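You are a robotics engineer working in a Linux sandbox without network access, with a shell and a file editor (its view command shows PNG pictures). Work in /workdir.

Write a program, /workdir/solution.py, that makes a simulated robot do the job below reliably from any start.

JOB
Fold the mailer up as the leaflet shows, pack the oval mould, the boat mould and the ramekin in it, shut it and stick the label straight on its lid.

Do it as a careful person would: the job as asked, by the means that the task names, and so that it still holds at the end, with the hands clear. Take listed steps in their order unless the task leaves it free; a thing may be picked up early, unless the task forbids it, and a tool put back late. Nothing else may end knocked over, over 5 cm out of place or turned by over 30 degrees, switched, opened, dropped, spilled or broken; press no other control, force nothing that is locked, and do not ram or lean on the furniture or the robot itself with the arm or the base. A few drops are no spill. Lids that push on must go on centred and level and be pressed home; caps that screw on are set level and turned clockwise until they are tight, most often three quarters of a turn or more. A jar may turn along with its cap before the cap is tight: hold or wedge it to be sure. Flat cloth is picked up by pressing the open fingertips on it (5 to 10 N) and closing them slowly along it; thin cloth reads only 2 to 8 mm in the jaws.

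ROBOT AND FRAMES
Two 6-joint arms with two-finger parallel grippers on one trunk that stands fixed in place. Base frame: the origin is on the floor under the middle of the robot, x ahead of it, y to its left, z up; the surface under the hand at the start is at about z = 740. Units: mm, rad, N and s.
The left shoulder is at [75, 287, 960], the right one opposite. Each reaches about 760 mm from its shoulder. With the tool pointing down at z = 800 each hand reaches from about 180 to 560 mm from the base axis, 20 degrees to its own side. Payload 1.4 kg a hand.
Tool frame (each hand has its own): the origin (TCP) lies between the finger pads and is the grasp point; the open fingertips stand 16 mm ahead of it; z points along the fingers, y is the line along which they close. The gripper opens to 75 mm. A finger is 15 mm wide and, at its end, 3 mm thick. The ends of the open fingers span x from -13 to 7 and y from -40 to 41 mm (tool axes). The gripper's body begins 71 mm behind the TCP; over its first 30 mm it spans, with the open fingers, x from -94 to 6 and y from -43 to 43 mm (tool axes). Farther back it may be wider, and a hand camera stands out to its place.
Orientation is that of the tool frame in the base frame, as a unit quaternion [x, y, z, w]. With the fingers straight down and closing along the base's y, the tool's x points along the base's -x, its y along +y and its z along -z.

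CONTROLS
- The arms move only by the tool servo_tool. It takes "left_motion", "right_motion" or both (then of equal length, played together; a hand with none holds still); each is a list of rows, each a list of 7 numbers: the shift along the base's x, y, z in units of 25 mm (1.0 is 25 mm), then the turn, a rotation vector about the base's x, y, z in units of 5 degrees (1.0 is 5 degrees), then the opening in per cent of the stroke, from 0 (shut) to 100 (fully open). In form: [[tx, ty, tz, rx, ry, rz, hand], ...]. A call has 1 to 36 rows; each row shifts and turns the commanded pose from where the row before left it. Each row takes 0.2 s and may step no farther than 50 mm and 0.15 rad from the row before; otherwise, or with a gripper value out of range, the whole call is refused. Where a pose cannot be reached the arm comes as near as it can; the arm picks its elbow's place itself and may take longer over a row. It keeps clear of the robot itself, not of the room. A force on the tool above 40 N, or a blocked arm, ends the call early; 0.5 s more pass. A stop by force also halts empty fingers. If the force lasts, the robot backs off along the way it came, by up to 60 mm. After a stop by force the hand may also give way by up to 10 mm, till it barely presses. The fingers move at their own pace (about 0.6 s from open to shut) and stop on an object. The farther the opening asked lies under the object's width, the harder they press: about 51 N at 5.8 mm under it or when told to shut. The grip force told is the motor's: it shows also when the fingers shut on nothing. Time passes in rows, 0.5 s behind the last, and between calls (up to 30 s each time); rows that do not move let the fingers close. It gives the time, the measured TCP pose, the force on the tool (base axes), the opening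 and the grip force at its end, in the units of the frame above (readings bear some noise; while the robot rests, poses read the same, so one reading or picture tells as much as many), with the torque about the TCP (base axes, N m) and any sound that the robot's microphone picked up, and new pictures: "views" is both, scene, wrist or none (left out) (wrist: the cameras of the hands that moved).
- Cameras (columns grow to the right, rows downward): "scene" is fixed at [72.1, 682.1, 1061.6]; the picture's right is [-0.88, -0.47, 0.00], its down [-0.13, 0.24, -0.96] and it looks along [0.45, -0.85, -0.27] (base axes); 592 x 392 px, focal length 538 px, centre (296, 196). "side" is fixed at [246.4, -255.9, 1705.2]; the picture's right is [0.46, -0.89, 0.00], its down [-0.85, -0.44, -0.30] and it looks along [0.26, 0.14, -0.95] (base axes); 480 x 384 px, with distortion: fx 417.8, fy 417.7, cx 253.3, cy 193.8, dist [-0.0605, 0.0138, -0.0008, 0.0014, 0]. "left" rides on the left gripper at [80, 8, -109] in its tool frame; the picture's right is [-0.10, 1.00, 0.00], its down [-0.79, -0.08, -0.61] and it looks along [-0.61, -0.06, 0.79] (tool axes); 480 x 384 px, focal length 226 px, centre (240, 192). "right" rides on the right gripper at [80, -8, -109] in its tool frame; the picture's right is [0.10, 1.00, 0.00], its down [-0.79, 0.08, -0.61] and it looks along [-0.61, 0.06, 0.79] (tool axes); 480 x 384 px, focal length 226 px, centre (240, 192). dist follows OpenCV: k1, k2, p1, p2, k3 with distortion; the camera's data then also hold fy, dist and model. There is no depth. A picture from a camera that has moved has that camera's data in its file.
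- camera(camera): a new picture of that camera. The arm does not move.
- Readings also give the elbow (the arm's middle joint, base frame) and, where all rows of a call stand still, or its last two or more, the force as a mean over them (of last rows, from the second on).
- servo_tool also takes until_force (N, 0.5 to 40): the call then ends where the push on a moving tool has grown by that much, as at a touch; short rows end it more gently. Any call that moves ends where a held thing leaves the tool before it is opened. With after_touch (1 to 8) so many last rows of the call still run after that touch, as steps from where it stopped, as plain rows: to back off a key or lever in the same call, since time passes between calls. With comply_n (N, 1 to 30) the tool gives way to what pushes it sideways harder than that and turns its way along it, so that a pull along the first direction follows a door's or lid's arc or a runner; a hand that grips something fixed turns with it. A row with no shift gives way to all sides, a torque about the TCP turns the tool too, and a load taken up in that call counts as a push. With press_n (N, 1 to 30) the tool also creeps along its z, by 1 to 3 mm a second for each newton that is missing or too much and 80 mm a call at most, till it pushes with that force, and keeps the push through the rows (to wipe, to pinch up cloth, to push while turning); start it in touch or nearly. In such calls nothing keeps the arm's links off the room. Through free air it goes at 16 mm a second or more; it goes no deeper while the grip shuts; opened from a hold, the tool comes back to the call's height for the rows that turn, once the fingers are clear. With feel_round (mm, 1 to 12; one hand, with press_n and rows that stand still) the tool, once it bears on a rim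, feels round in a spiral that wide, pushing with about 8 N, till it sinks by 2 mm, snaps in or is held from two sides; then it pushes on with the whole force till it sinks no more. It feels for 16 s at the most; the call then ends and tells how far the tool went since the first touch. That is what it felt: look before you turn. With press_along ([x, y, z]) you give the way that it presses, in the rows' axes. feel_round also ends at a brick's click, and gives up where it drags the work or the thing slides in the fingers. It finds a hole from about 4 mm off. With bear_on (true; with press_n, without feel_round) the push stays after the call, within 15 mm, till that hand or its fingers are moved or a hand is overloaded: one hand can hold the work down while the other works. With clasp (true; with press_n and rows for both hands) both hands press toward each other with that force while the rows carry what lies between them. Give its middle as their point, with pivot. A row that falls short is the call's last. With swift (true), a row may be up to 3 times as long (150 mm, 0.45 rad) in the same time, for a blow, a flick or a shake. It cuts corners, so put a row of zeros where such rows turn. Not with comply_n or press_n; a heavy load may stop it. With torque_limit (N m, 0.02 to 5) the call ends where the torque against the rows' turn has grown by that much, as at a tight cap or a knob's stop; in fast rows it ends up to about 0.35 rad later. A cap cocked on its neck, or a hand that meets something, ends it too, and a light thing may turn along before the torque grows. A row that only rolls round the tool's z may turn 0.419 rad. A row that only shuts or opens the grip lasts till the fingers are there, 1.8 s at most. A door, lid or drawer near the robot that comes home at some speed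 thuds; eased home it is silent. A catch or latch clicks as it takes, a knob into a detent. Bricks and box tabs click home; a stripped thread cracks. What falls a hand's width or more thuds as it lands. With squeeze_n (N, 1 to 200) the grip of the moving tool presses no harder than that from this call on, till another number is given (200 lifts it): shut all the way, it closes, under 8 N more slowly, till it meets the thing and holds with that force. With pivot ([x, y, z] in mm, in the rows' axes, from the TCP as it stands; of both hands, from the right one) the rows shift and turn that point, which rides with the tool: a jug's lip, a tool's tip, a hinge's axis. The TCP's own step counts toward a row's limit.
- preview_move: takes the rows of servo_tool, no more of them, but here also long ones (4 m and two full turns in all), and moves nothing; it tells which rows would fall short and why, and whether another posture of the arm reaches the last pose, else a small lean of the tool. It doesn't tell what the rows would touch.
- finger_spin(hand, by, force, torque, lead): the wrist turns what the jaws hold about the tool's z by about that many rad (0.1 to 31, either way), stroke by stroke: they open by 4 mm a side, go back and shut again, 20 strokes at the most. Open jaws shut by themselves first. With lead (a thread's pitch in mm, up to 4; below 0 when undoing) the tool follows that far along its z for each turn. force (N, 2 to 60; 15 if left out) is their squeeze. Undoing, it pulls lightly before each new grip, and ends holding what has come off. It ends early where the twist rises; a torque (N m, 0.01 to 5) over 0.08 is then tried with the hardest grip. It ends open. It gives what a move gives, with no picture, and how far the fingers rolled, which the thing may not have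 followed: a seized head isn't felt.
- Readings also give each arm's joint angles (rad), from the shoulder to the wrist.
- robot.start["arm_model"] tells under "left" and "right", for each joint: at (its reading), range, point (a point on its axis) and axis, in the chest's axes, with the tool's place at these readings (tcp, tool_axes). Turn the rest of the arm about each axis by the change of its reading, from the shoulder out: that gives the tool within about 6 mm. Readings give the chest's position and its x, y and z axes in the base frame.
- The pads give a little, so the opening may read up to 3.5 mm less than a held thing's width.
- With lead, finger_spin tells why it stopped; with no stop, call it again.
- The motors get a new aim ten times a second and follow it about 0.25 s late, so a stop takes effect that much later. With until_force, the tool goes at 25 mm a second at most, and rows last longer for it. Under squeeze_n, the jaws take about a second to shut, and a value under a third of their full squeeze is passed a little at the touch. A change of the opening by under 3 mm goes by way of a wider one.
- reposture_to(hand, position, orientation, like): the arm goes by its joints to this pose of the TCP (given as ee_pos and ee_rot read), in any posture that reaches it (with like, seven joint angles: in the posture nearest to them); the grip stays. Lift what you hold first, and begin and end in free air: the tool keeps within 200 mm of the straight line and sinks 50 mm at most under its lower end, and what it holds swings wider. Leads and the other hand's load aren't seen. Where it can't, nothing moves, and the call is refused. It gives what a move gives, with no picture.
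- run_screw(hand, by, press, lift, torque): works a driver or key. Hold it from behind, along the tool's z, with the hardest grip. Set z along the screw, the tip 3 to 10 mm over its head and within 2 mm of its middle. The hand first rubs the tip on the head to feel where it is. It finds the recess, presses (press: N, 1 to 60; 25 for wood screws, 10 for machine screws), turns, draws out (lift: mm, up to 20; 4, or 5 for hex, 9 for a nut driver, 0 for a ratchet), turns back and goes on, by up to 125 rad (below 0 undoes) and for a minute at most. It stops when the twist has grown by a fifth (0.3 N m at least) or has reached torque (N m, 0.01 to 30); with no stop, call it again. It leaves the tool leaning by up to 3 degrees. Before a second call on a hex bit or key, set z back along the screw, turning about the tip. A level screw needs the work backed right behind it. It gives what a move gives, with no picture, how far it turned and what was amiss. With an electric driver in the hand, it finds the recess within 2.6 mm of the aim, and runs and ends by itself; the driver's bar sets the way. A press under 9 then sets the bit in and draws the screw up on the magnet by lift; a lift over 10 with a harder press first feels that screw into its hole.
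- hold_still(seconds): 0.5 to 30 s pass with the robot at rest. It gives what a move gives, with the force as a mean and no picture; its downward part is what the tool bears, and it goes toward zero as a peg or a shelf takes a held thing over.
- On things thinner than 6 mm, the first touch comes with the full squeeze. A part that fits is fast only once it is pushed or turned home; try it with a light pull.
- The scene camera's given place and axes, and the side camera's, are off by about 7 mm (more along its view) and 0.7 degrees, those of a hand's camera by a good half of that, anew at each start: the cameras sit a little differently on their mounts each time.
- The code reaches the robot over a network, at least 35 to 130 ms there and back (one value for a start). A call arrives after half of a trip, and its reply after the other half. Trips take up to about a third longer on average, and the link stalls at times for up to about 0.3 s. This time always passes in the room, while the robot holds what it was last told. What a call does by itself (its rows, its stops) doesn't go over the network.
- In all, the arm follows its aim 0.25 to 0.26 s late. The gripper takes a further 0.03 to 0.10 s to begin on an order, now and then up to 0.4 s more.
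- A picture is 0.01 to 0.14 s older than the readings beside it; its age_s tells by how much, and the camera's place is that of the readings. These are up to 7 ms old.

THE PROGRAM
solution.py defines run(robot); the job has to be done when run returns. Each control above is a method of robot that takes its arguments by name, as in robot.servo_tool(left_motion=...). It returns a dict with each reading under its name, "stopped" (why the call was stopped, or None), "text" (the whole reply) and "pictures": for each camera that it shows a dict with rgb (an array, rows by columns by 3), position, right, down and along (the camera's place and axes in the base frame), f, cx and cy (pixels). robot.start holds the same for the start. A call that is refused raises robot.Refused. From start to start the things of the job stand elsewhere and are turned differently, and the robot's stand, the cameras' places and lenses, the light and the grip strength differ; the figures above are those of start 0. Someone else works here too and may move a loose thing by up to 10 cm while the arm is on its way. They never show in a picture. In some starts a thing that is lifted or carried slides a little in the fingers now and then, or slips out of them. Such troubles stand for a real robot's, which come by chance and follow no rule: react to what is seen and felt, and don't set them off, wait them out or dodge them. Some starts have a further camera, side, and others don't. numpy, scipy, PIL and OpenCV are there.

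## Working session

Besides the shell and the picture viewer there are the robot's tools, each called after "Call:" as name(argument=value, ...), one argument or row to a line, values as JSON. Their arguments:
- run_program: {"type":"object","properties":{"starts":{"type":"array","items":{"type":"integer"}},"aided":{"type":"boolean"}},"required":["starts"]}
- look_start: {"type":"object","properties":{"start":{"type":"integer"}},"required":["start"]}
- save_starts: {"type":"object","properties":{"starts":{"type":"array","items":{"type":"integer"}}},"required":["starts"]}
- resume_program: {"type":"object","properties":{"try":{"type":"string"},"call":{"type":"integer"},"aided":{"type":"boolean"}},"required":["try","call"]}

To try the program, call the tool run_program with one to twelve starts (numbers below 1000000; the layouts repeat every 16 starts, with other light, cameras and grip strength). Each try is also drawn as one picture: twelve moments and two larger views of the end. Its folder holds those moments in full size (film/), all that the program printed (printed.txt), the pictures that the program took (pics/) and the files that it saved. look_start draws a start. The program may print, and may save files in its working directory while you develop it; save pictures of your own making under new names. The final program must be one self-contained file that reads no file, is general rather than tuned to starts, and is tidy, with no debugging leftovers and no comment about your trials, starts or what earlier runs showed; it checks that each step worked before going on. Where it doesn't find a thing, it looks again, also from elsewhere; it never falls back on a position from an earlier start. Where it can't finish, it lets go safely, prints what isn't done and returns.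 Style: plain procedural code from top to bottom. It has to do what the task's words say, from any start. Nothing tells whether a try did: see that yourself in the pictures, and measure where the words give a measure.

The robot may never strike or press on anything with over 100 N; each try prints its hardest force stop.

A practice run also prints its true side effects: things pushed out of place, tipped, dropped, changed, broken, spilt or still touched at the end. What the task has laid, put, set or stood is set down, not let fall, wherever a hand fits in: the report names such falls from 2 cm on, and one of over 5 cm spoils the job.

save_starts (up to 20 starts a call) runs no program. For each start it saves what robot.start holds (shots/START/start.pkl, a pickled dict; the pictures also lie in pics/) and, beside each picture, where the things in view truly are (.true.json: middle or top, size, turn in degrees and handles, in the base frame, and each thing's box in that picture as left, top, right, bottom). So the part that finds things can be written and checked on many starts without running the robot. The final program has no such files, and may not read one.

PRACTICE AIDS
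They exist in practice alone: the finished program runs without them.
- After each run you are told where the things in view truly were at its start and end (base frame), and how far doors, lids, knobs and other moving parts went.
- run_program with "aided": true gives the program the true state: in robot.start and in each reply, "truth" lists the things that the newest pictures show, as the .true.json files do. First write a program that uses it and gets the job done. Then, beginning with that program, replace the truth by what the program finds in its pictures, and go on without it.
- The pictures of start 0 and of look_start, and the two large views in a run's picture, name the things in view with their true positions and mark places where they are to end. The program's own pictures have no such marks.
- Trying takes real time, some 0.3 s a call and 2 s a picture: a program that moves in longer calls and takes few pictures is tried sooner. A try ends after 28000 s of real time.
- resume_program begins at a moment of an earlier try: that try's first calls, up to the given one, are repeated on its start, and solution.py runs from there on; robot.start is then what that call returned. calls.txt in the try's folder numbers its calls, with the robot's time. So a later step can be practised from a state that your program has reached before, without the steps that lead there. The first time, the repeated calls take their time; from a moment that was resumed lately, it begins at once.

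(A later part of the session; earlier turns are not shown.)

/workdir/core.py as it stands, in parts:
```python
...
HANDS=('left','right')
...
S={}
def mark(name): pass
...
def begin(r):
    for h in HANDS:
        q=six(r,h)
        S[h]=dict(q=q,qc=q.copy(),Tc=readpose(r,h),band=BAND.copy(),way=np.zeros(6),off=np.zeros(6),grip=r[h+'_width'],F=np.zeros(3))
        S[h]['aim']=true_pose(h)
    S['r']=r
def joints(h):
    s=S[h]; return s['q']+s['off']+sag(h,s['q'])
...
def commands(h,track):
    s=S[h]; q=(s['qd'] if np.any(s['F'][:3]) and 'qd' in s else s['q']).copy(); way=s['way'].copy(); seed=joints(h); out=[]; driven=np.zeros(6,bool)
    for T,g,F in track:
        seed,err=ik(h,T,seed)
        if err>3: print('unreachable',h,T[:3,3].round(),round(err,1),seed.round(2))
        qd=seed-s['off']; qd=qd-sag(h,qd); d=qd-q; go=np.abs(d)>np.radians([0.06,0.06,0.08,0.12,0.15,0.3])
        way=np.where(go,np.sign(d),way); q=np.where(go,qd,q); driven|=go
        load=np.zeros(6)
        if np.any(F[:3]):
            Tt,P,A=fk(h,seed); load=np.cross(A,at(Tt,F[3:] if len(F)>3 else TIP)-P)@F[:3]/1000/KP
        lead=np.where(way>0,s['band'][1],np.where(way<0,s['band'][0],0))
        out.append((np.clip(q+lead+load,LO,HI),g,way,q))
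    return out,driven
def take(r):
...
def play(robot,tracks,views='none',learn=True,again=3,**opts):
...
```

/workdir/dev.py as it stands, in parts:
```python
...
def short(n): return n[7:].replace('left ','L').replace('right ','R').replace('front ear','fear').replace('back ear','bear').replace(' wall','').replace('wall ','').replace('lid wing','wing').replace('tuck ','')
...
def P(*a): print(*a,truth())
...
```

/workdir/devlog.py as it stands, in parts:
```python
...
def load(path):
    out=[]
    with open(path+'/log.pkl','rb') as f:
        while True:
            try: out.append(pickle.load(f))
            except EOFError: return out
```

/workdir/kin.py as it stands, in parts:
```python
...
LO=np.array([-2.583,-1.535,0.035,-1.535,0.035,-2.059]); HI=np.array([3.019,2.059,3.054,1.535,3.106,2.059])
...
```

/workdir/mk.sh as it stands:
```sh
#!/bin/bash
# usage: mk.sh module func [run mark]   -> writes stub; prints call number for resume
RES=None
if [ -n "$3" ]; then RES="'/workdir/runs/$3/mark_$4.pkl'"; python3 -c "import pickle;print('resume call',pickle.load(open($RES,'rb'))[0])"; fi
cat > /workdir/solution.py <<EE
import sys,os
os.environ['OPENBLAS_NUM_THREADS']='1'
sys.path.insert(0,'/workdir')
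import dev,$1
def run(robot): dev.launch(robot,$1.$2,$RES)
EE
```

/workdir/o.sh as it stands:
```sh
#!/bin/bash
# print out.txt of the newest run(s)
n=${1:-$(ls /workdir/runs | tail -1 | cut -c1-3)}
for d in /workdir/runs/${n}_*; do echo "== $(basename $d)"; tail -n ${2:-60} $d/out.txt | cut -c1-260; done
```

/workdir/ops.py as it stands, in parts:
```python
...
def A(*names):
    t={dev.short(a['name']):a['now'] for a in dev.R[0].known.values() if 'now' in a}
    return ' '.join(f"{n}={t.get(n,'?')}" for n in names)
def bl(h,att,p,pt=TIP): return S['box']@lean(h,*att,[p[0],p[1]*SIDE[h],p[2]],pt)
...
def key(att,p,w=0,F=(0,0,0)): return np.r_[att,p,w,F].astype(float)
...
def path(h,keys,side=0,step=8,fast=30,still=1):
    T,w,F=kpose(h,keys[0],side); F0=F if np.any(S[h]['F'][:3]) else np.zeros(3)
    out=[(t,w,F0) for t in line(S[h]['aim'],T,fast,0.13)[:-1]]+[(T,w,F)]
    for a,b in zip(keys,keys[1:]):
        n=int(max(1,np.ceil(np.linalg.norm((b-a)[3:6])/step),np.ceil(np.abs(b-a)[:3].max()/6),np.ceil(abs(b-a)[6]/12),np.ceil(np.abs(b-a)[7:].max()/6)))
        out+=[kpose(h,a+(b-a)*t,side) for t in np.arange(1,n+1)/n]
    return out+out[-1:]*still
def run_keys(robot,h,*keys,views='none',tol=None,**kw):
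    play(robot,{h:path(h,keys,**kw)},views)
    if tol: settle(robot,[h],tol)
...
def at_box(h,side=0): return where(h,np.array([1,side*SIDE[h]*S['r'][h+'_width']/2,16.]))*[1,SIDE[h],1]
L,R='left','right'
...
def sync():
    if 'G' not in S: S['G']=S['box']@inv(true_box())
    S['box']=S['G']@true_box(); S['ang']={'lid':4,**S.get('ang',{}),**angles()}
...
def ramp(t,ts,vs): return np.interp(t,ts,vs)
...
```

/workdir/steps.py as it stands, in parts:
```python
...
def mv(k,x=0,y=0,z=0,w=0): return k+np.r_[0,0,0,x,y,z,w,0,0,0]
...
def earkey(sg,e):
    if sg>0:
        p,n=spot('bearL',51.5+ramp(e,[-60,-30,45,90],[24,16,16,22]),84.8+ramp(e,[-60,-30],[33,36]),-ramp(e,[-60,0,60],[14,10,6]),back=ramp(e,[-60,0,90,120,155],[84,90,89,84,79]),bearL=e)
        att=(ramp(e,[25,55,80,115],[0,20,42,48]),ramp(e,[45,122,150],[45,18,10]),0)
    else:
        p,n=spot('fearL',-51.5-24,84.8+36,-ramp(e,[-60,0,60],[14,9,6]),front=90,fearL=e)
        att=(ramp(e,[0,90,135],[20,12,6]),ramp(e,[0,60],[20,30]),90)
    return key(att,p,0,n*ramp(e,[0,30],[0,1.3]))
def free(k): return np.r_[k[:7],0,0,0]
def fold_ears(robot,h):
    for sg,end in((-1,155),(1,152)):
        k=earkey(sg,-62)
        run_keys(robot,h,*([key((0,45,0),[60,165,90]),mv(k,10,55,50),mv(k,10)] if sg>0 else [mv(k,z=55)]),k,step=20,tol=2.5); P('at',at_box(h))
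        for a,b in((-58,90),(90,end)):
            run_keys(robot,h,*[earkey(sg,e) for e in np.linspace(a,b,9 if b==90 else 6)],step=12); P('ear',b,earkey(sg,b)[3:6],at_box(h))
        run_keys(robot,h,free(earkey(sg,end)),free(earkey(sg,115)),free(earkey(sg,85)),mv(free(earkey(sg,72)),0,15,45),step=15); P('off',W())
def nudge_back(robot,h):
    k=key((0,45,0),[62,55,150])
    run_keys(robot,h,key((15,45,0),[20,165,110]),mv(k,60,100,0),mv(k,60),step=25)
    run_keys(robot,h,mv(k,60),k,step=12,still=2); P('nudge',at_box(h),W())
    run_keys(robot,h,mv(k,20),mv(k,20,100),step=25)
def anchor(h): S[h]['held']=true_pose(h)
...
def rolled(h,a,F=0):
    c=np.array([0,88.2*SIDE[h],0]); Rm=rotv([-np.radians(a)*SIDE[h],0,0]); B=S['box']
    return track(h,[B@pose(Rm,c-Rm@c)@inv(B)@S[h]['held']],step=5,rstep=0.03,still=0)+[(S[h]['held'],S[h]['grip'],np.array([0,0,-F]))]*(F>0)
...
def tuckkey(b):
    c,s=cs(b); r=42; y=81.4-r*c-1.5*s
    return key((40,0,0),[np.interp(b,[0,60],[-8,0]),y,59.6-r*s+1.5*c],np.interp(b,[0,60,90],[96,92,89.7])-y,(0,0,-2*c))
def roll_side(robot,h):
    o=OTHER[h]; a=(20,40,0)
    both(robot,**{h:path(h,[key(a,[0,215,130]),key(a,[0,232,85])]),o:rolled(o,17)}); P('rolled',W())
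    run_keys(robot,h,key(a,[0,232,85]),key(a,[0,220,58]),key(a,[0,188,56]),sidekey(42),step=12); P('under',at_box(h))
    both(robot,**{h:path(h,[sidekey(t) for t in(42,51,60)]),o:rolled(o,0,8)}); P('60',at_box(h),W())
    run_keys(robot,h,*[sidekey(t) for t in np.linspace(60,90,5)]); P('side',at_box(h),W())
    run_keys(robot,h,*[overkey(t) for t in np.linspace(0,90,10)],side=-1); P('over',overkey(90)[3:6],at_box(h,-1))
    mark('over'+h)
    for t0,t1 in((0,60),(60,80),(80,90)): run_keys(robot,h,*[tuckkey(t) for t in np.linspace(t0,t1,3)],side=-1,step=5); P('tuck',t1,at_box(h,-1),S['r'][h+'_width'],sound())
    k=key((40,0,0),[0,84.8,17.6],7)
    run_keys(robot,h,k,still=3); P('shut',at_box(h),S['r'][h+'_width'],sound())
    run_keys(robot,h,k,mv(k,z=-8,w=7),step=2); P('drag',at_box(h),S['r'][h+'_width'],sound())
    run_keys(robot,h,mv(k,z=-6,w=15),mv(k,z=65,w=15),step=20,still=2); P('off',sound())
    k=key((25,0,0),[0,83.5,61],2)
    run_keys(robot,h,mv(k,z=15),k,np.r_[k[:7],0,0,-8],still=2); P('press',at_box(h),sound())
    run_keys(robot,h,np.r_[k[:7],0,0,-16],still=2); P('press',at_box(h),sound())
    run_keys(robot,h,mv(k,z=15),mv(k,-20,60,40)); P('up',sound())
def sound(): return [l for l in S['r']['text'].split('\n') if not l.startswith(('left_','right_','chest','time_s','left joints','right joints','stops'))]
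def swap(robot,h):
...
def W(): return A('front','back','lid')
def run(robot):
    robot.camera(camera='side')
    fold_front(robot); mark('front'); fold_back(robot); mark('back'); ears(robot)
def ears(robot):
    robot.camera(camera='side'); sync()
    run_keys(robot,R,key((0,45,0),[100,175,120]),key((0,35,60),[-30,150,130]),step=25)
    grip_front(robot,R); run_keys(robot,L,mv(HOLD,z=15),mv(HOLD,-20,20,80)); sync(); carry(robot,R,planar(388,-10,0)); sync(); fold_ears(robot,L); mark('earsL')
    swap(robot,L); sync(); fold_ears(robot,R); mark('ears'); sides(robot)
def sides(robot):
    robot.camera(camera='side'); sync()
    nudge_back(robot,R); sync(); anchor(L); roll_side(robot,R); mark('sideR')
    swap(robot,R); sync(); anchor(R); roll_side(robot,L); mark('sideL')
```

```bash
cd /workdir && cat > replay.py <<'E'
"""dev: run a step function against the replies logged in a run"""
import pickle,devlog,dev,core,sys
class Done(Exception): pass
class Fake:
    class Refused(Exception): pass
    def __init__(s,run,n0):
        s.log=devlog.load('/workdir/runs/'+run); s.start=s.log[0]['r']; s.known={}; s.n=n0; s.last=s.start
        s.i=1 if n0 is None else next(i for i,e in enumerate(s.log) if i and e['n']>n0)
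        for e in s.log[:s.i]: s.known.update({a['name']:a for a in e['r'].get('truth') or []})
    def __getattr__(s,name):
        def call(**kw):
            if s.i>=len(s.log): raise Done
            e=s.log[s.i]; s.i+=1; s.n=e['n']; s.last=e['r']; s.known.update({a['name']:a for a in e['r'].get('truth') or []}); return e['r']
        return call
def setup(run,markfile=None):
    n=None
    if markfile: n,st=pickle.load(open('/workdir/runs/'+markfile,'rb')); core.S.update(st)
    r=Fake(run,n); dev.R[0]=r
    if not markfile: core.begin(r.start)
    for m in list(sys.modules.values()):
        if str(getattr(m,'__file__','')).startswith('/workdir/') and hasattr(m,'mark'): m.mark=lambda n:None
    return r
E
cat > t2.py <<'E'
import sys; sys.path.insert(0,'/workdir')
from steps import *
import replay,exp8,ops
r=replay.setup('044_start11','043_start11/mark_earsL.pkl')
def tr(robot,h,t,n=2,names=(),side=0):
    for i in range(0,len(t),n):
        play(robot,{h:t[i:i+n]}); s=S[h]; q=six(S['r'],h)
        print('q',np.degrees(q).round(),'qd-q',np.degrees(s['qd']-q),'qc-q',np.degrees(s['qc']-q),s['way'].astype(int))
    print(np.degrees(s['band']))
exp8.trace=tr
exp8.run(r)
E
python3 t2.py
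```

```text
grip [-53.2  49.9  29.1] 2.1 Lbear=87 Lfear=71 Rfear=-42 back=81 front=90 @[374.0, -2.0, 742.0] 2 t0
q [ 7. 55. 74. 47. 46.  5.] qd-q [-0.4 -0.2 -0.5  0.  -0.1  0.2] qc-q [-0.1  1.3  0.9 -1.4 -1.3  0.8] [ 1  1  1 -1 -1  1]
q [10. 58. 75. 39. 46. 10.] qd-q [-0.1 -0.3 -0.2  0.5  0.2 -0.1] qc-q [ 0.1  1.1  0.9 -1.   1.1  0.6] [ 1  1  1 -1  1  1]
q [12. 58. 79. 35. 47. 12.] qd-q [-0.2 -0.9  0.4 -0.4  0.1 -0.1] qc-q [ 0.  -2.6  1.5 -1.6  1.1  0.6] [ 1 -1  1 -1  1  1]
q [12. 58. 79. 34. 47. 12.] qd-q [-0.1 -0.6  0.   0.5 -0.2 -0.2] qc-q [ 0.  -2.7  1.4 -0.9  1.   0.4] [ 1 -1  1 -1  1  1]
[[-0.9 -2.5 -0.8 -1.2 -1.3 -1.1]
 [ 0.1  1.3  1.4  0.8  1.2  0.6]]
q [10. 57. 80. 34. 46. 10.] qd-q [ 0.6  0.1  0.6  0.3  0.3 -0.1] qc-q [-0.3 -2.6  1.9 -1.  -1.  -1.1] [-1 -1  1 -1 -1 -1]
q [ 9. 56. 84. 34. 46.  9.] qd-q [ 0.1  0.2 -0.6  0.5  0.2 -0.3] qc-q [-0.5 -2.5  1.1 -0.8 -0.9 -1.4] [-1 -1  1 -1 -1 -1]
q [ 8. 54. 87. 33. 46.  7.] qd-q [ 0.   0.3 -0.2  0.3  0.5  0.4] qc-q [-0.6 -2.3  1.1 -0.7 -0.7 -1. ] [-1 -1  1 -1 -1 -1]
q [ 8. 51. 93. 30. 46.  7.] qd-q [ 0.1  0.7 -1.   0.7  0.2  0. ] qc-q [-0.6 -1.8  0.3  0.2  1.3 -1.1] [-1 -1  1 -1  1 -1]
q [  8.  47. 102.  24.  47.  10.] qd-q [-0.2  0.2 -0.1 -2.2  0.2  0.6] qc-q [ 0.2 -2.2  1.3 -2.1  0.9  1.3] [ 1 -1  1 -1  1  1]
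q [  9.  40. 116.   8.  49.  17.] qd-q [ 0.4  0.4 -0.7 -3.6  1.   1.3] qc-q [ 0.9 -2.   0.8 -3.5  1.2  2.1] [ 1 -1  1 -1  1  1]
q [ 11.  34. 128. -10.  55.  25.] qd-q [ 0.1  0.4 -0.5 -3.4  0.8  0.7] qc-q [ 0.6 -2.   0.9 -3.6  0.9  1.5] [ 1 -1  1 -1  1  1]
q [ 17.  29. 140. -28.  65.  32.] qd-q [-0.4  0.7 -0.4 -2.6  2.1  0.4] qc-q [ 0.1 -1.8  0.9 -3.2  2.   1.3] [ 1 -1  1 -1  1  1]
q [ 24.  27. 147. -42.  79.  36.] qd-q [-0.3  1.1 -0.1 -1.8  2.7 -0. ] qc-q [ 0.2 -1.4  1.  -3.   2.6  0.9] [ 1 -1  1 -1  1  1]
q [ 28.  27. 149. -48.  89.  38.] qd-q [-0.3  1.1  0.1 -0.4  1.6 -0.4] qc-q [ 0.1 -1.5  1.1 -1.9  1.6  0.6] [ 1 -1  1 -1  1  1]
[[-0.7 -2.5 -0.8 -0.9 -1.2 -1.1]
 [ 0.1  1.3  1.3  0.8  1.2  0.6]]
```

```bash
cd /workdir
python3 - <<'E'
s=open('core.py').read()
s=s.replace("""        out.append((np.clip(q+lead+load,LO,HI),g,way,q))
    return out,driven""","""        out.append((q+lead+load,g,way,q))
    qs=np.array([first]+[o[3] for o in out]); haste=np.r_[LAG*(qs[2:]-qs[:-2])/2,np.zeros((1,6))]
    return [(np.clip(o[0]+d,LO,HI),*o[1:]) for o,d in zip(out,haste)],driven""")
s=s.replace("out=[]; driven=np.zeros(6,bool)","out=[]; driven=np.zeros(6,bool); first=q")
s=s.replace("TIP=np","LAG=np.array([0,0,0,0.8,0.8,0.8])\nTIP=np",1)
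open('core.py','w').write(s)
s=open('steps.py').read()
s=s.replace("o:rolled(o,0,8)","o:rolled(o,0)")
s=s.replace("return key(att,p,0,n*ramp(e,[0,30],[0,1.3]))","return key(att,p,0,n*ramp(e,[-30,0],[0,0.8]))")
s=s.replace("ramp(e,[-60,-30],[33,36])","ramp(e,[-60,-30],[33,34])")
s=s.replace("def ears(robot):","def ears2(robot):\n    robot.camera(camera='side'); sync(); fold_ears(robot,R); mark('ears'); sides(robot)\ndef ears(robot):")
open('steps.py','w').write(s)
E
./mk.sh steps ears2 044_start11 sw
```

```text
resume call 102
```

Call:
resume_program(
  try="044_start11",
  call=102,
  aided=true,
)

```text
start 11: the program ran to its end; ended at 320 s after 55 calls; force stops 0; side effects: sb box front is still touched; picture: runs/045_start11/film.png
truly, at the start (base frame, mm): mailer middle [427.0, -25.0, 741.0], turned -90.0 degrees; oval mould middle [450.0, -374.0, 749.0], turned -26.0 degrees; mailer inside top [431.0, -25.0, 743.0], turned -90.0 degrees; boat mould middle [470.0, 304.0, 748.0], turned 167.0 degrees; ramekin middle [577.0, 300.0, 751.0], turned 129.0 degrees; label middle [524.0, -355.0, 815.0], turned -90.0 degrees; mailer right front ear middle [348.0, -132.0, 741.0], turned to -0.0 degrees (shut 90.0, open 0.0); mailer left front ear middle [348.0, 83.0, 741.0], turned to -0.0 degrees (shut 90.0, open 0.0); mailer right wall top middle [427.0, -174.0, 741.0], turned to -0.0 degrees (shut 90.0, open 0.0); mailer right outer wall middle [427.0, -142.0, 741.0], turned to -0.0 degrees (shut 90.0, open 0.0); mailer right inner wall middle [427.0, -206.0, 741.0], turned to -0.0 degrees (shut 90.0, open 0.0); mailer left wall top middle [427.0, 125.0, 741.0], turned to -0.0 degrees (shut 90.0, open 0.0); mailer left outer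 wall middle [427.0, 93.0, 741.0], turned to -0.0 degrees (shut 90.0, open 0.0); mailer left inner wall middle [427.0, 157.0, 741.0], turned to -0.0 degrees (shut 90.0, open 0.0); mailer front wall middle [347.0, -24.0, 741.0], turned to -0.0 degrees (shut 90.0, open 0.0); mailer right back ear middle [506.0, -132.0, 741.0], turned to 0.0 degrees (shut 90.0, open 0.0)
truly, at the end (base frame, mm): mailer middle [374.0, -8.0, 742.0], turned -88.0 degrees; oval mould middle [450.0, -374.0, 749.0], turned -26.0 degrees; mailer inside top [378.0, -8.0, 743.0], turned -88.0 degrees; boat mould middle [470.0, 304.0, 748.0], turned 167.0 degrees; ramekin middle [577.0, 300.0, 751.0], turned 129.0 degrees; label middle [524.0, -355.0, 815.0], turned -90.0 degrees; mailer right front ear middle [348.0, -95.0, 769.0], turned to 85.6 degrees (shut 90.0, open 0.0); mailer front wall middle [323.0, -9.0, 770.0], turned to 90.1 degrees (shut 90.0, open 0.0); mailer right inner wall middle [377.0, -115.0, 803.0], turned to 68.9 degrees (shut 90.0, open 0.0); mailer right outer wall middle [377.0, -117.0, 762.0], turned to 43.5 degrees (shut 90.0, open 0.0); mailer left wall top middle [372.0, 78.0, 799.0], turned to 94.3 degrees (shut 90.0, open 0.0); mailer right back ear middle [408.0, -95.0, 771.0], turned to 81.5 degrees (shut 90.0, open 0.0); mailer right wall top middle [378.0, -139.0, 785.0], turned to 36.4 degrees (shut 90.0, open 0.0); mailer left lid wing middle [433.0, 92.0, 850.0], turned to -0.0 degrees (shut 90.0, open 0.0); mailer left front ear middle [343.0, 77.0, 769.0], turned to 89.4 degrees (shut 90.0, open 0.0); mailer left outer wall middle [372.0, 81.0, 771.0], turned to 89.5 degrees (shut 90.0, open 0.0)
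truly, parts that move: mailer right front ear turns from 90 (shut) to 0 (open) degrees: -0 at the start, -42 to 163.6 on the way, 85.6 at the end; mailer left front ear turns from 90 (shut) to 0 (open) degrees: -0 at the start, -0 to 90.1 on the way, 89.4 at the end; mailer right wall top turns from 90 (shut) to 0 (open) degrees: -0 at the start, -0 to 36.4 on the way, 36.4 at the end; mailer right outer wall turns from 90 (shut) to 0 (open) degrees: -0 at the start, -0 to 90.5 on the way, 43.5 at the end; mailer right inner wall turns from 90 (shut) to 0 (open) degrees: -0 at the start, -0 to 121.5 on the way, 68.9 at the end; mailer left wall top turns from 90 (shut) to 0 (open) degrees: -0 at the start, -0 to 97.9 on the way, 94.3 at the end; mailer left outer wall turns from 90 (shut) to 0 (open) degrees: -0 at the start, -0 to 90.4 on the way, 89.5 at the end; mailer left inner wall turns from 90 (shut) to 0 (open) degrees: -0 at the start, -0.1 to 102.5 on the way, 85 at the end
```

```bash
cd /workdir && ./o.sh "" 80 | cut -c1-170
```

```text
== 045_start11
106 at [-91.   90.7  24.2] Lbear=87 Lfear=71 Rfear=-42 back=81 front=91 @[373.0, -2.0, 742.0] 2 t0
107 ear 90 [-15.5  90.8  25.5] [-21.   94.8  22.8] Rbear=-34 Rfear=83 @[377.0, 2.0, 742.0] 3 t0
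108 ear 155 [-30.8  54.7  25.5] [-30.1  57.   24.8] Rfear=164 front=93 @[375.0, 3.0, 742.0] 2 t1
109 off front=91.5 back=80.8 lid=? Rfear=86 @[375.0, 2.0, 742.0] 2 t0
113 at [88.9 88.2 20.1] Rbear=-27 @[375.0, 2.0, 741.0] 2 t0
114 ear 90 [17.9 90.8 24.1] [25.3 92.7 32.9] Rbear=73 @[374.0, 2.0, 742.0] 2 t1
115 ear 152 [34.6 57.6 27. ] [35.7 64.2 28.7] Rbear=129 back=73 @[374.0, 2.0, 742.0] 2 t0
116 off front=91.7 back=73.4 lid=? Rbear=68 Rfear=78 @[374.0, 2.0, 742.0] 2 t0
116 MARK ears
119 nudge [ 64.6  56.2 152.7] front=91.8 back=90.2 lid=-3.5 back=90 lid=-4 @[374.0, 1.0, 742.0] 2 t0
121 rolled front=88.3 back=90.0 lid=-3.5 Louter=16 front=88 @[378.0, 0.0, 772.0] 1 t18
122 under [ -1.9 172.7  71.7] Lfear=73 Rinner=4 Router=8 @[377.0, 1.0, 771.0] 1 t18
123 60 [ -3.2 146.1  94. ] front=91.6 back=90.0 lid=-3.5 Louter=4 Rbear=76 Rfear=88 Rinner=7 Router=52 front=92 @[373.0, 0.0, 742.0] 2 t1
124 side [ -7.7  95.7 103.2] front=92.0 back=90.0 lid=-3.5 Rbear=87 Router=82 @[373.0, 0.0, 742.0] 2 t0
125 over [-8.  39.  61.1] [-3.5 36.2 62. ] Rbear=93 Rfear=89 Rinner=32 Router=89 back=77 @[373.0, 0.0, 742.0] 2 t0
125 MARK overright
126 tuck 60 [ 2.8 55.8 26.5] 32.5 [] Rinner=85 @[373.0, 0.0, 741.0] 2 t0
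127 STOP stopped in row 6 (right hand): the held thing left the tool; the comma
128 STOP stopped in row 2 (right hand): the held thing left the tool; the comma
129 tuck 80 [ 4.3 69.4 23.5] 17.9 [] Rbear=89 Rinner=108 @[374.0, 0.0, 741.0] 2 t0
130 tuck 90 [ 4.8 77.8 22.4] 9.7 [] Rinner=121 back=79 @[374.0, 1.0, 742.0] 2 t0
131 shut [ 4.5 83.1 22. ] 8.6 []  @[374.0, 1.0, 742.0] 2 t0
132 drag [ 3.2 79.9 12.6] 14.7 [] Rinner=118 @[373.0, 1.0, 742.0] 2 t0
133 off [] Rbear=78 Rfear=88 Rinner=69 Router=51 @[370.0, -6.0, 745.0] 1 t2
134 press [-2.3 79.9 66.5] [] Rbear=84 Rinner=81 @[373.0, 1.0, 742.0] 2 t0
135 press [-4.3 75.  63.7] [] Rbear=99 Rinner=83 Router=58 @[373.0, 1.0, 742.0] 2 t0
136 up [] Rbear=78 Rinner=69 Router=51 @[372.0, 1.0, 742.0] 2 t0
136 MARK sideR
142 grip [-51.2  46.9  29.2] 2.1 Rbear=81 Rfear=86 Router=44 back=86 @[372.0, -8.0, 742.0] 2 t0
143 rolled front=90.6 back=85.4 lid=-3.8  @[372.0, -13.0, 768.0] 2 t17
144 under [ -3.  170.2  66.7] Linner=2 Louter=8 Ltop=2 @[372.0, -14.0, 768.0] 2 t17
145 60 [ -2.4 149.2  88.6] front=88.7 back=85.4 lid=-3.8 Lfear=84 Linner=7 Louter=42 Ltop=20 front=89 @[377.0, -7.0, 743.0] 2 t1
146 side [ -9.6  94.5 102.4] front=89.8 back=85.4 lid=-3.8 Lfear=88 Louter=76 Ltop=18 @[376.0, -10.0, 742.0] 1 t0
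147 over [-8.  39.  61.1] [-6.1 36.2 60.1] Lbear=89 Linner=12 Louter=88 Ltop=88 @[376.0, -10.0, 742.0] 1 t0
147 MARK overleft
148 tuck 60 [ 1.7 52.3 26.3] 33.0 [] Lbear=93 Linner=49 Louter=90 Ltop=98 @[376.0, -10.0, 742.0] 1 t0
149 tuck 80 [ 2.  64.5 24.1] 20.0 [] Lbear=90 Lfear=90 Linner=79 Ltop=85 @[376.0, -10.0, 742.0] 1 t0
150 STOP stopped in row 4 (left hand): the held thing left the tool; the comman
151 tuck 90 [ 3.5 74.4 19.7] 9.4 ['heard: click'] Linner=99 Ltop=81 @[377.0, -10.0, 741.0] 1 t0
152 shut [ 4.  79.8 19.7] 9.0 []  @[377.0, -10.0, 741.0] 1 t0
153 drag [ 2.4 81.8 10.4] 14.0 [] Linner=97 @[376.0, -10.0, 742.0] 1 t0
154 off []  @[373.0, -4.0, 743.0] 2 t1
155 press [ 0.4 81.9 62.2] [] Linner=87 Ltop=93 @[375.0, -8.0, 742.0] 2 t0
156 press [-1.5 83.6 61. ] [] Linner=85 Ltop=94 @[375.0, -8.0, 741.0] 2 t0
157 up []  @[374.0, -8.0, 742.0] 2 t0
157 MARK sideL
157 MARK end
157 END real 171 cpu 2 sim 319.7
```

```bash
cd /workdir
python3 - <<'E'
s=open('steps.py').read()
s=s.replace("for sg,end in((-1,155),(1,152)):","for sg,end in((1,165),(-1,155)):")
s=s.replace("[84,90,89,84,79])","[84,88,86,80,76])")
s=s.replace("return key(att,p,0,n*ramp(e,[-30,0],[0,0.8]))","return key(att,p,0,n*ramp(e,[-30,0,90,140],[0,0.8,1,1.6]))")
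s=s.replace("def fold_ears(robot,h):","def fold_ears(robot,h,nudge=False):")
s=s.replace("mv(free(earkey(sg,72)),0,15,45),step=15); P('off',W())","mv(free(earkey(sg,72)),0,15,45),step=15); P('off',W())\n        if sg>0 and nudge: nudge_back(robot,h)")
s=s.replace("else [mv(k,z=55)])","else [key((15,35,60),[-30,165,100]),mv(k,z=55)])")
s=s.replace("run_keys(robot,h,mv(k,20),mv(k,20,100),step=25)","run_keys(robot,h,mv(k,20),mv(k,20,105),step=25)")
s=s.replace("fold_ears(robot,R); mark('ears')","fold_ears(robot,R,True); mark('ears')").replace("nudge_back(robot,R); sync(); anchor(L)","anchor(L)")
a=s.index("    mark('over'+h)"); b=s.index("def sound")
s=s[:a]+'''    mark('over'+h); S['heard']=[]
    for t0,t1 in((0,60),(60,90)): run_keys(robot,h,*[tuckkey(t) for t in np.linspace(t0,t1,4)],side=-1,step=5); P('tuck',t1,at_box(h,-1),S['r'][h+'_width'],S['heard'])
    k=key((40,0,0),[0,84.8,17.6],7)
    if 'click' not in S['heard']:
        run_keys(robot,h,k,mv(k,z=-8),step=2); P('drag',at_box(h),S['r'][h+'_width'],S['heard'])
    run_keys(robot,h,mv(k,w=18),mv(k,w=18),mv(k,z=65,w=18),mv(k,-20,50,90,18),step=20); P('off',S['heard'])
'''+s[b:]
open('steps.py','w').write(s)
s=open('core.py').read()
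s=s.replace("    S['r']=r\n    for h in HANDS: S[h]['q']","    S['r']=r; S.setdefault('heard',[]).extend(w for w in('click','thud') if w in r['text'])\n    for h in HANDS: S[h]['q']")
open('core.py','w').write(s)
s=open('ops.py').read()
s=s.replace("""    return ' '.join(f"{n}={t.get(n,'?')}" for n in names)""","""    new={dev.short(a['name']) for a in dev.R[0].last.get('truth') or []}
    return ' '.join(f"{n}{'=' if n in new else '~'}{t.get(n,'?')}" for n in names)""")
open('ops.py','w').write(s)
E
./mk.sh steps ears 038_start11 back
```

```text
resume call 70
```

Call:
resume_program(
  try="038_start11",
  call=70,
  aided=true,
)

```text
start 11: the program ran to its end; ended at 293 s after 66 calls; force stops 0; side effects: sb box front is still touched; picture: runs/046_start11/film.png
truly, at the start (base frame, mm): mailer middle [427.0, -25.0, 741.0], turned -90.0 degrees; oval mould middle [450.0, -374.0, 749.0], turned -26.0 degrees; mailer inside top [431.0, -25.0, 743.0], turned -90.0 degrees; boat mould middle [470.0, 304.0, 748.0], turned 167.0 degrees; ramekin middle [577.0, 300.0, 751.0], turned 129.0 degrees; label middle [524.0, -355.0, 815.0], turned -90.0 degrees; mailer right front ear middle [348.0, -132.0, 741.0], turned to -0.0 degrees (shut 90.0, open 0.0); mailer left front ear middle [348.0, 83.0, 741.0], turned to -0.0 degrees (shut 90.0, open 0.0); mailer right wall top middle [427.0, -174.0, 741.0], turned to -0.0 degrees (shut 90.0, open 0.0); mailer right outer wall middle [427.0, -142.0, 741.0], turned to -0.0 degrees (shut 90.0, open 0.0); mailer right inner wall middle [427.0, -206.0, 741.0], turned to -0.0 degrees (shut 90.0, open 0.0); mailer left wall top middle [427.0, 125.0, 741.0], turned to -0.0 degrees (shut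 90.0, open 0.0); mailer left outer wall middle [427.0, 93.0, 741.0], turned to -0.0 degrees (shut 90.0, open 0.0); mailer left inner wall middle [427.0, 157.0, 741.0], turned to -0.0 degrees (shut 90.0, open 0.0); mailer front wall middle [347.0, -24.0, 741.0], turned to -0.0 degrees (shut 90.0, open 0.0); mailer right back ear middle [506.0, -132.0, 741.0], turned to 0.0 degrees (shut 90.0, open 0.0)
truly, at the end (base frame, mm): mailer middle [375.0, -17.0, 742.0], turned -89.0 degrees; oval mould middle [450.0, -374.0, 749.0], turned -26.0 degrees; mailer inside top [379.0, -17.0, 744.0], turned -89.0 degrees; boat mould middle [470.0, 304.0, 748.0], turned 167.0 degrees; ramekin middle [577.0, 300.0, 751.0], turned 129.0 degrees; label middle [524.0, -355.0, 815.0], turned -90.0 degrees; mailer right front ear middle [348.0, -103.0, 769.0], turned to 86.6 degrees (shut 90.0, open 0.0); mailer front wall middle [325.0, -18.0, 771.0], turned to 91.0 degrees (shut 90.0, open 0.0); mailer left inner wall middle [374.0, 85.0, 808.0], turned to 65.9 degrees (shut 90.0, open 0.0); mailer left wall top middle [374.0, 109.0, 791.0], turned to 34.7 degrees (shut 90.0, open 0.0); mailer right outer wall middle [377.0, -127.0, 761.0], turned to 40.8 degrees (shut 90.0, open 0.0); mailer right inner wall middle [378.0, -127.0, 803.0], turned to 62.0 degrees (shut 90.0, open 0.0); mailer right back ear middle [413.0, -107.0, 773.0], turned to 75.6 degrees (shut 90.0, open 0.0); mailer right wall top middle [378.0, -150.0, 783.0], turned to 40.6 degrees (shut 90.0, open 0.0); mailer left front ear middle [346.0, 69.0, 770.0], turned to 87.0 degrees (shut 90.0, open 0.0); mailer left outer wall middle [374.0, 90.0, 765.0], turned to 50.1 degrees (shut 90.0, open 0.0)
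truly, parts that move: mailer right front ear turns from 90 (shut) to 0 (open) degrees: -0 at the start, -42 to 163.7 on the way, 86.6 at the end; mailer left front ear turns from 90 (shut) to 0 (open) degrees: -0 at the start, -42 to 163.7 on the way, 87 at the end; mailer right wall top turns from 90 (shut) to 0 (open) degrees: -0 at the start, -0 to 40.6 on the way, 40.6 at the end; mailer right outer wall turns from 90 (shut) to 0 (open) degrees: -0 at the start, -0 to 90.1 on the way, 40.8 at the end; mailer right inner wall turns from 90 (shut) to 0 (open) degrees: -0 at the start, -0 to 109.6 on the way, 62 at the end; mailer left wall top turns from 90 (shut) to 0 (open) degrees: -0 at the start, -0 to 65.3 on the way, 34.7 at the end; mailer left outer wall turns from 90 (shut) to 0 (open) degrees: -0 at the start, -0.2 to 90.4 on the way, 50.1 at the end; mailer left inner wall turns from 90 (shut) to 0 (open) degrees: -0 at the start, -0.1 to 121.1 on the way, 65.9 at the end
```

```bash
cd /workdir && ./o.sh "" 80 | cut -c1-170
```

```text
== 046_start11
76 grip [-53.7  47.   30.4] 2.1 Lbear=-36 Lfear=-42 Ltop=2 Rfear=-42 back=93 front=91 @[421.0, -21.0, 742.0] -4 t0
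80 at [91.6 87.5 21.9] Rbear=-36 @[377.0, -7.0, 742.0] 1 t0
81 ear 90 [19.1 90.8 25.8] [25.7 92.6 31.6] Lbear=75 @[375.0, -7.0, 743.0] 2 t2
82 ear 165 [42.7 53.5 26.4] [45.  71.9 24.3] Lbear=127 back=73 @[378.0, -10.0, 742.0] 0 t1
83 off front=89.6 back~73.2 lid~? Lbear=67 @[379.0, -9.0, 743.0] 1 t1
84 at [-90.7  91.4  25.5] Rbear=-31 @[378.0, -9.0, 743.0] 1 t1
85 ear 90 [-15.5  90.8  25.5] [-22.1  93.   23.2] Lfear=89 @[379.0, -9.0, 743.0] 1 t1
86 ear 155 [-30.8  54.7  25.5] [-35.7  53.3  25.3] Lfear=164 @[378.0, -8.0, 743.0] 2 t1
87 off front=89.2 back~73.9 lid~? Lfear=86 front=89 @[377.0, -8.0, 743.0] 2 t1
87 MARK earsL
92 grip [-50.   48.5  31.1] 2.4 back=76 @[378.0, -8.0, 742.0] 2 t0
96 at [88.6 88.8 20.5] Rbear=-27 @[378.0, -7.0, 742.0] 2 t0
97 ear 90 [19.1 90.8 25.8] [25.9 91.5 31. ] Rbear=77 front=93 @[375.0, -7.0, 743.0] 2 t2
98 ear 165 [42.7 53.5 26.4] [46.3 61.7 27.6] Rbear=145 back=67 front=91 @[379.0, -4.0, 742.0] 3 t0
99 off front=90.6 back~67.2 lid~? Rbear=76 @[379.0, -4.0, 742.0] 3 t0
101 nudge [ 63.5  55.2 148. ] front=90.6 back=91.1 lid=-3.4 back=91 lid=-3 @[379.0, -5.0, 742.0] 3 t0
104 at [-89.6  88.2  26.9]  @[379.0, -5.0, 742.0] 2 t0
105 ear 90 [-15.5  90.8  25.5] [-23.3  94.5  22.8] Rfear=84 @[381.0, -3.0, 742.0] 3 t0
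106 ear 155 [-30.8  54.7  25.5] [-31.3  57.2  25.3] Rfear=164 @[380.0, -3.0, 742.0] 2 t1
107 off front=91.6 back~90.7 lid~-3.4 Rfear=87 @[380.0, -3.0, 742.0] 2 t1
107 MARK ears
109 rolled front=90.4 back=87.5 lid~-3.4 Louter=14 back=88 @[380.0, -4.0, 772.0] 2 t18
110 under [ -1.7 174.2  70.2] Rinner=4 Router=7 @[380.0, -3.0, 771.0] 2 t18
111 60 [ -4.8 145.8  92.5] front=92.5 back~87.1 lid~-3.4 Louter=2 Rbear=81 Rinner=6 Router=54 front=92 @[379.0, -7.0, 744.0] 2 t2
112 side [ -7.3  95.6 103.6] front=92.6 back~87.1 lid~-3.4 Rbear=88 Rfear=89 Router=83 @[379.0, -4.0, 742.0] 2 t1
113 over [-8.  39.  61.1] [-5.6 35.3 64.4] Rbear=90 Rinner=29 Router=90 back=81 @[379.0, -4.0, 742.0] 2 t0
113 MARK overright
114 tuck 60 [ 2.2 56.3 25.7] 33.3 [] Rinner=76 @[380.0, -4.0, 741.0] 3 t0
115 STOP stopped in row 8 (right hand): the held thing left the tool; the comma
116 tuck 90 [ 3.4 78.  20.6] 10.1 [] Rinner=109 front=91 @[380.0, -4.0, 742.0] 3 t0
117 drag [ 4.2 82.8 20.4] 8.6 []  @[380.0, -3.0, 742.0] 3 t0
118 off [] Rbear=79 Rfear=87 Rinner=62 Router=51 front=89 @[380.0, -11.0, 745.0] 1 t2
118 MARK sideR
127 grip [-54.6  50.   26.8] 2.1 Lfear=83 Rbear=83 Router=41 back=88 front=91 @[375.0, -19.0, 742.0] 1 t0
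128 rolled front=92.7 back=87.5 lid=-3.9  @[372.0, -26.0, 769.0] 1 t18
129 under [ -4.7 173.3  68.4] Linner=2 Louter=4 @[372.0, -26.0, 769.0] 1 t18
130 60 [ -5.7 144.8  91.2] front=92.7 back~87.5 lid~-3.9 Lbear=75 Lfear=88 Linner=8 Louter=50 Ltop=9 Rbear=76 @[375.0, -20.0, 744.0] 1 t1
131 side [ -8.3  94.1 104.3] front=92.7 back~87.5 lid~-3.9 Lbear=86 Linner=6 Louter=80 Ltop=7 @[375.0, -23.0, 742.0] 0 t1
132 over [-8.  39.  61.1] [-5.6 36.7 64.4] Lbear=93 Linner=30 Louter=89 Ltop=65 @[375.0, -23.0, 742.0] 0 t0
132 MARK overleft
133 tuck 60 [ 3.5 52.5 29.3] 33.2 [] Lbear=89 Linner=85 Ltop=63 @[377.0, -22.0, 742.0] 0 t0
134 tuck 90 [ 4.  72.9 24.3] 10.9 [] Linner=115 Ltop=60 @[377.0, -22.0, 742.0] 0 t0
135 drag [ 5.2 78.3 25.5] 8.5 [] Lfear=90 Linner=121 Ltop=58 @[377.0, -22.0, 742.0] 0 t0
136 off [] Lfear=87 Linner=66 Louter=50 Ltop=35 @[375.0, -17.0, 742.0] 1 t1
136 MARK sideL
136 MARK end
136 END real 258 cpu 4 sim 293.0
```

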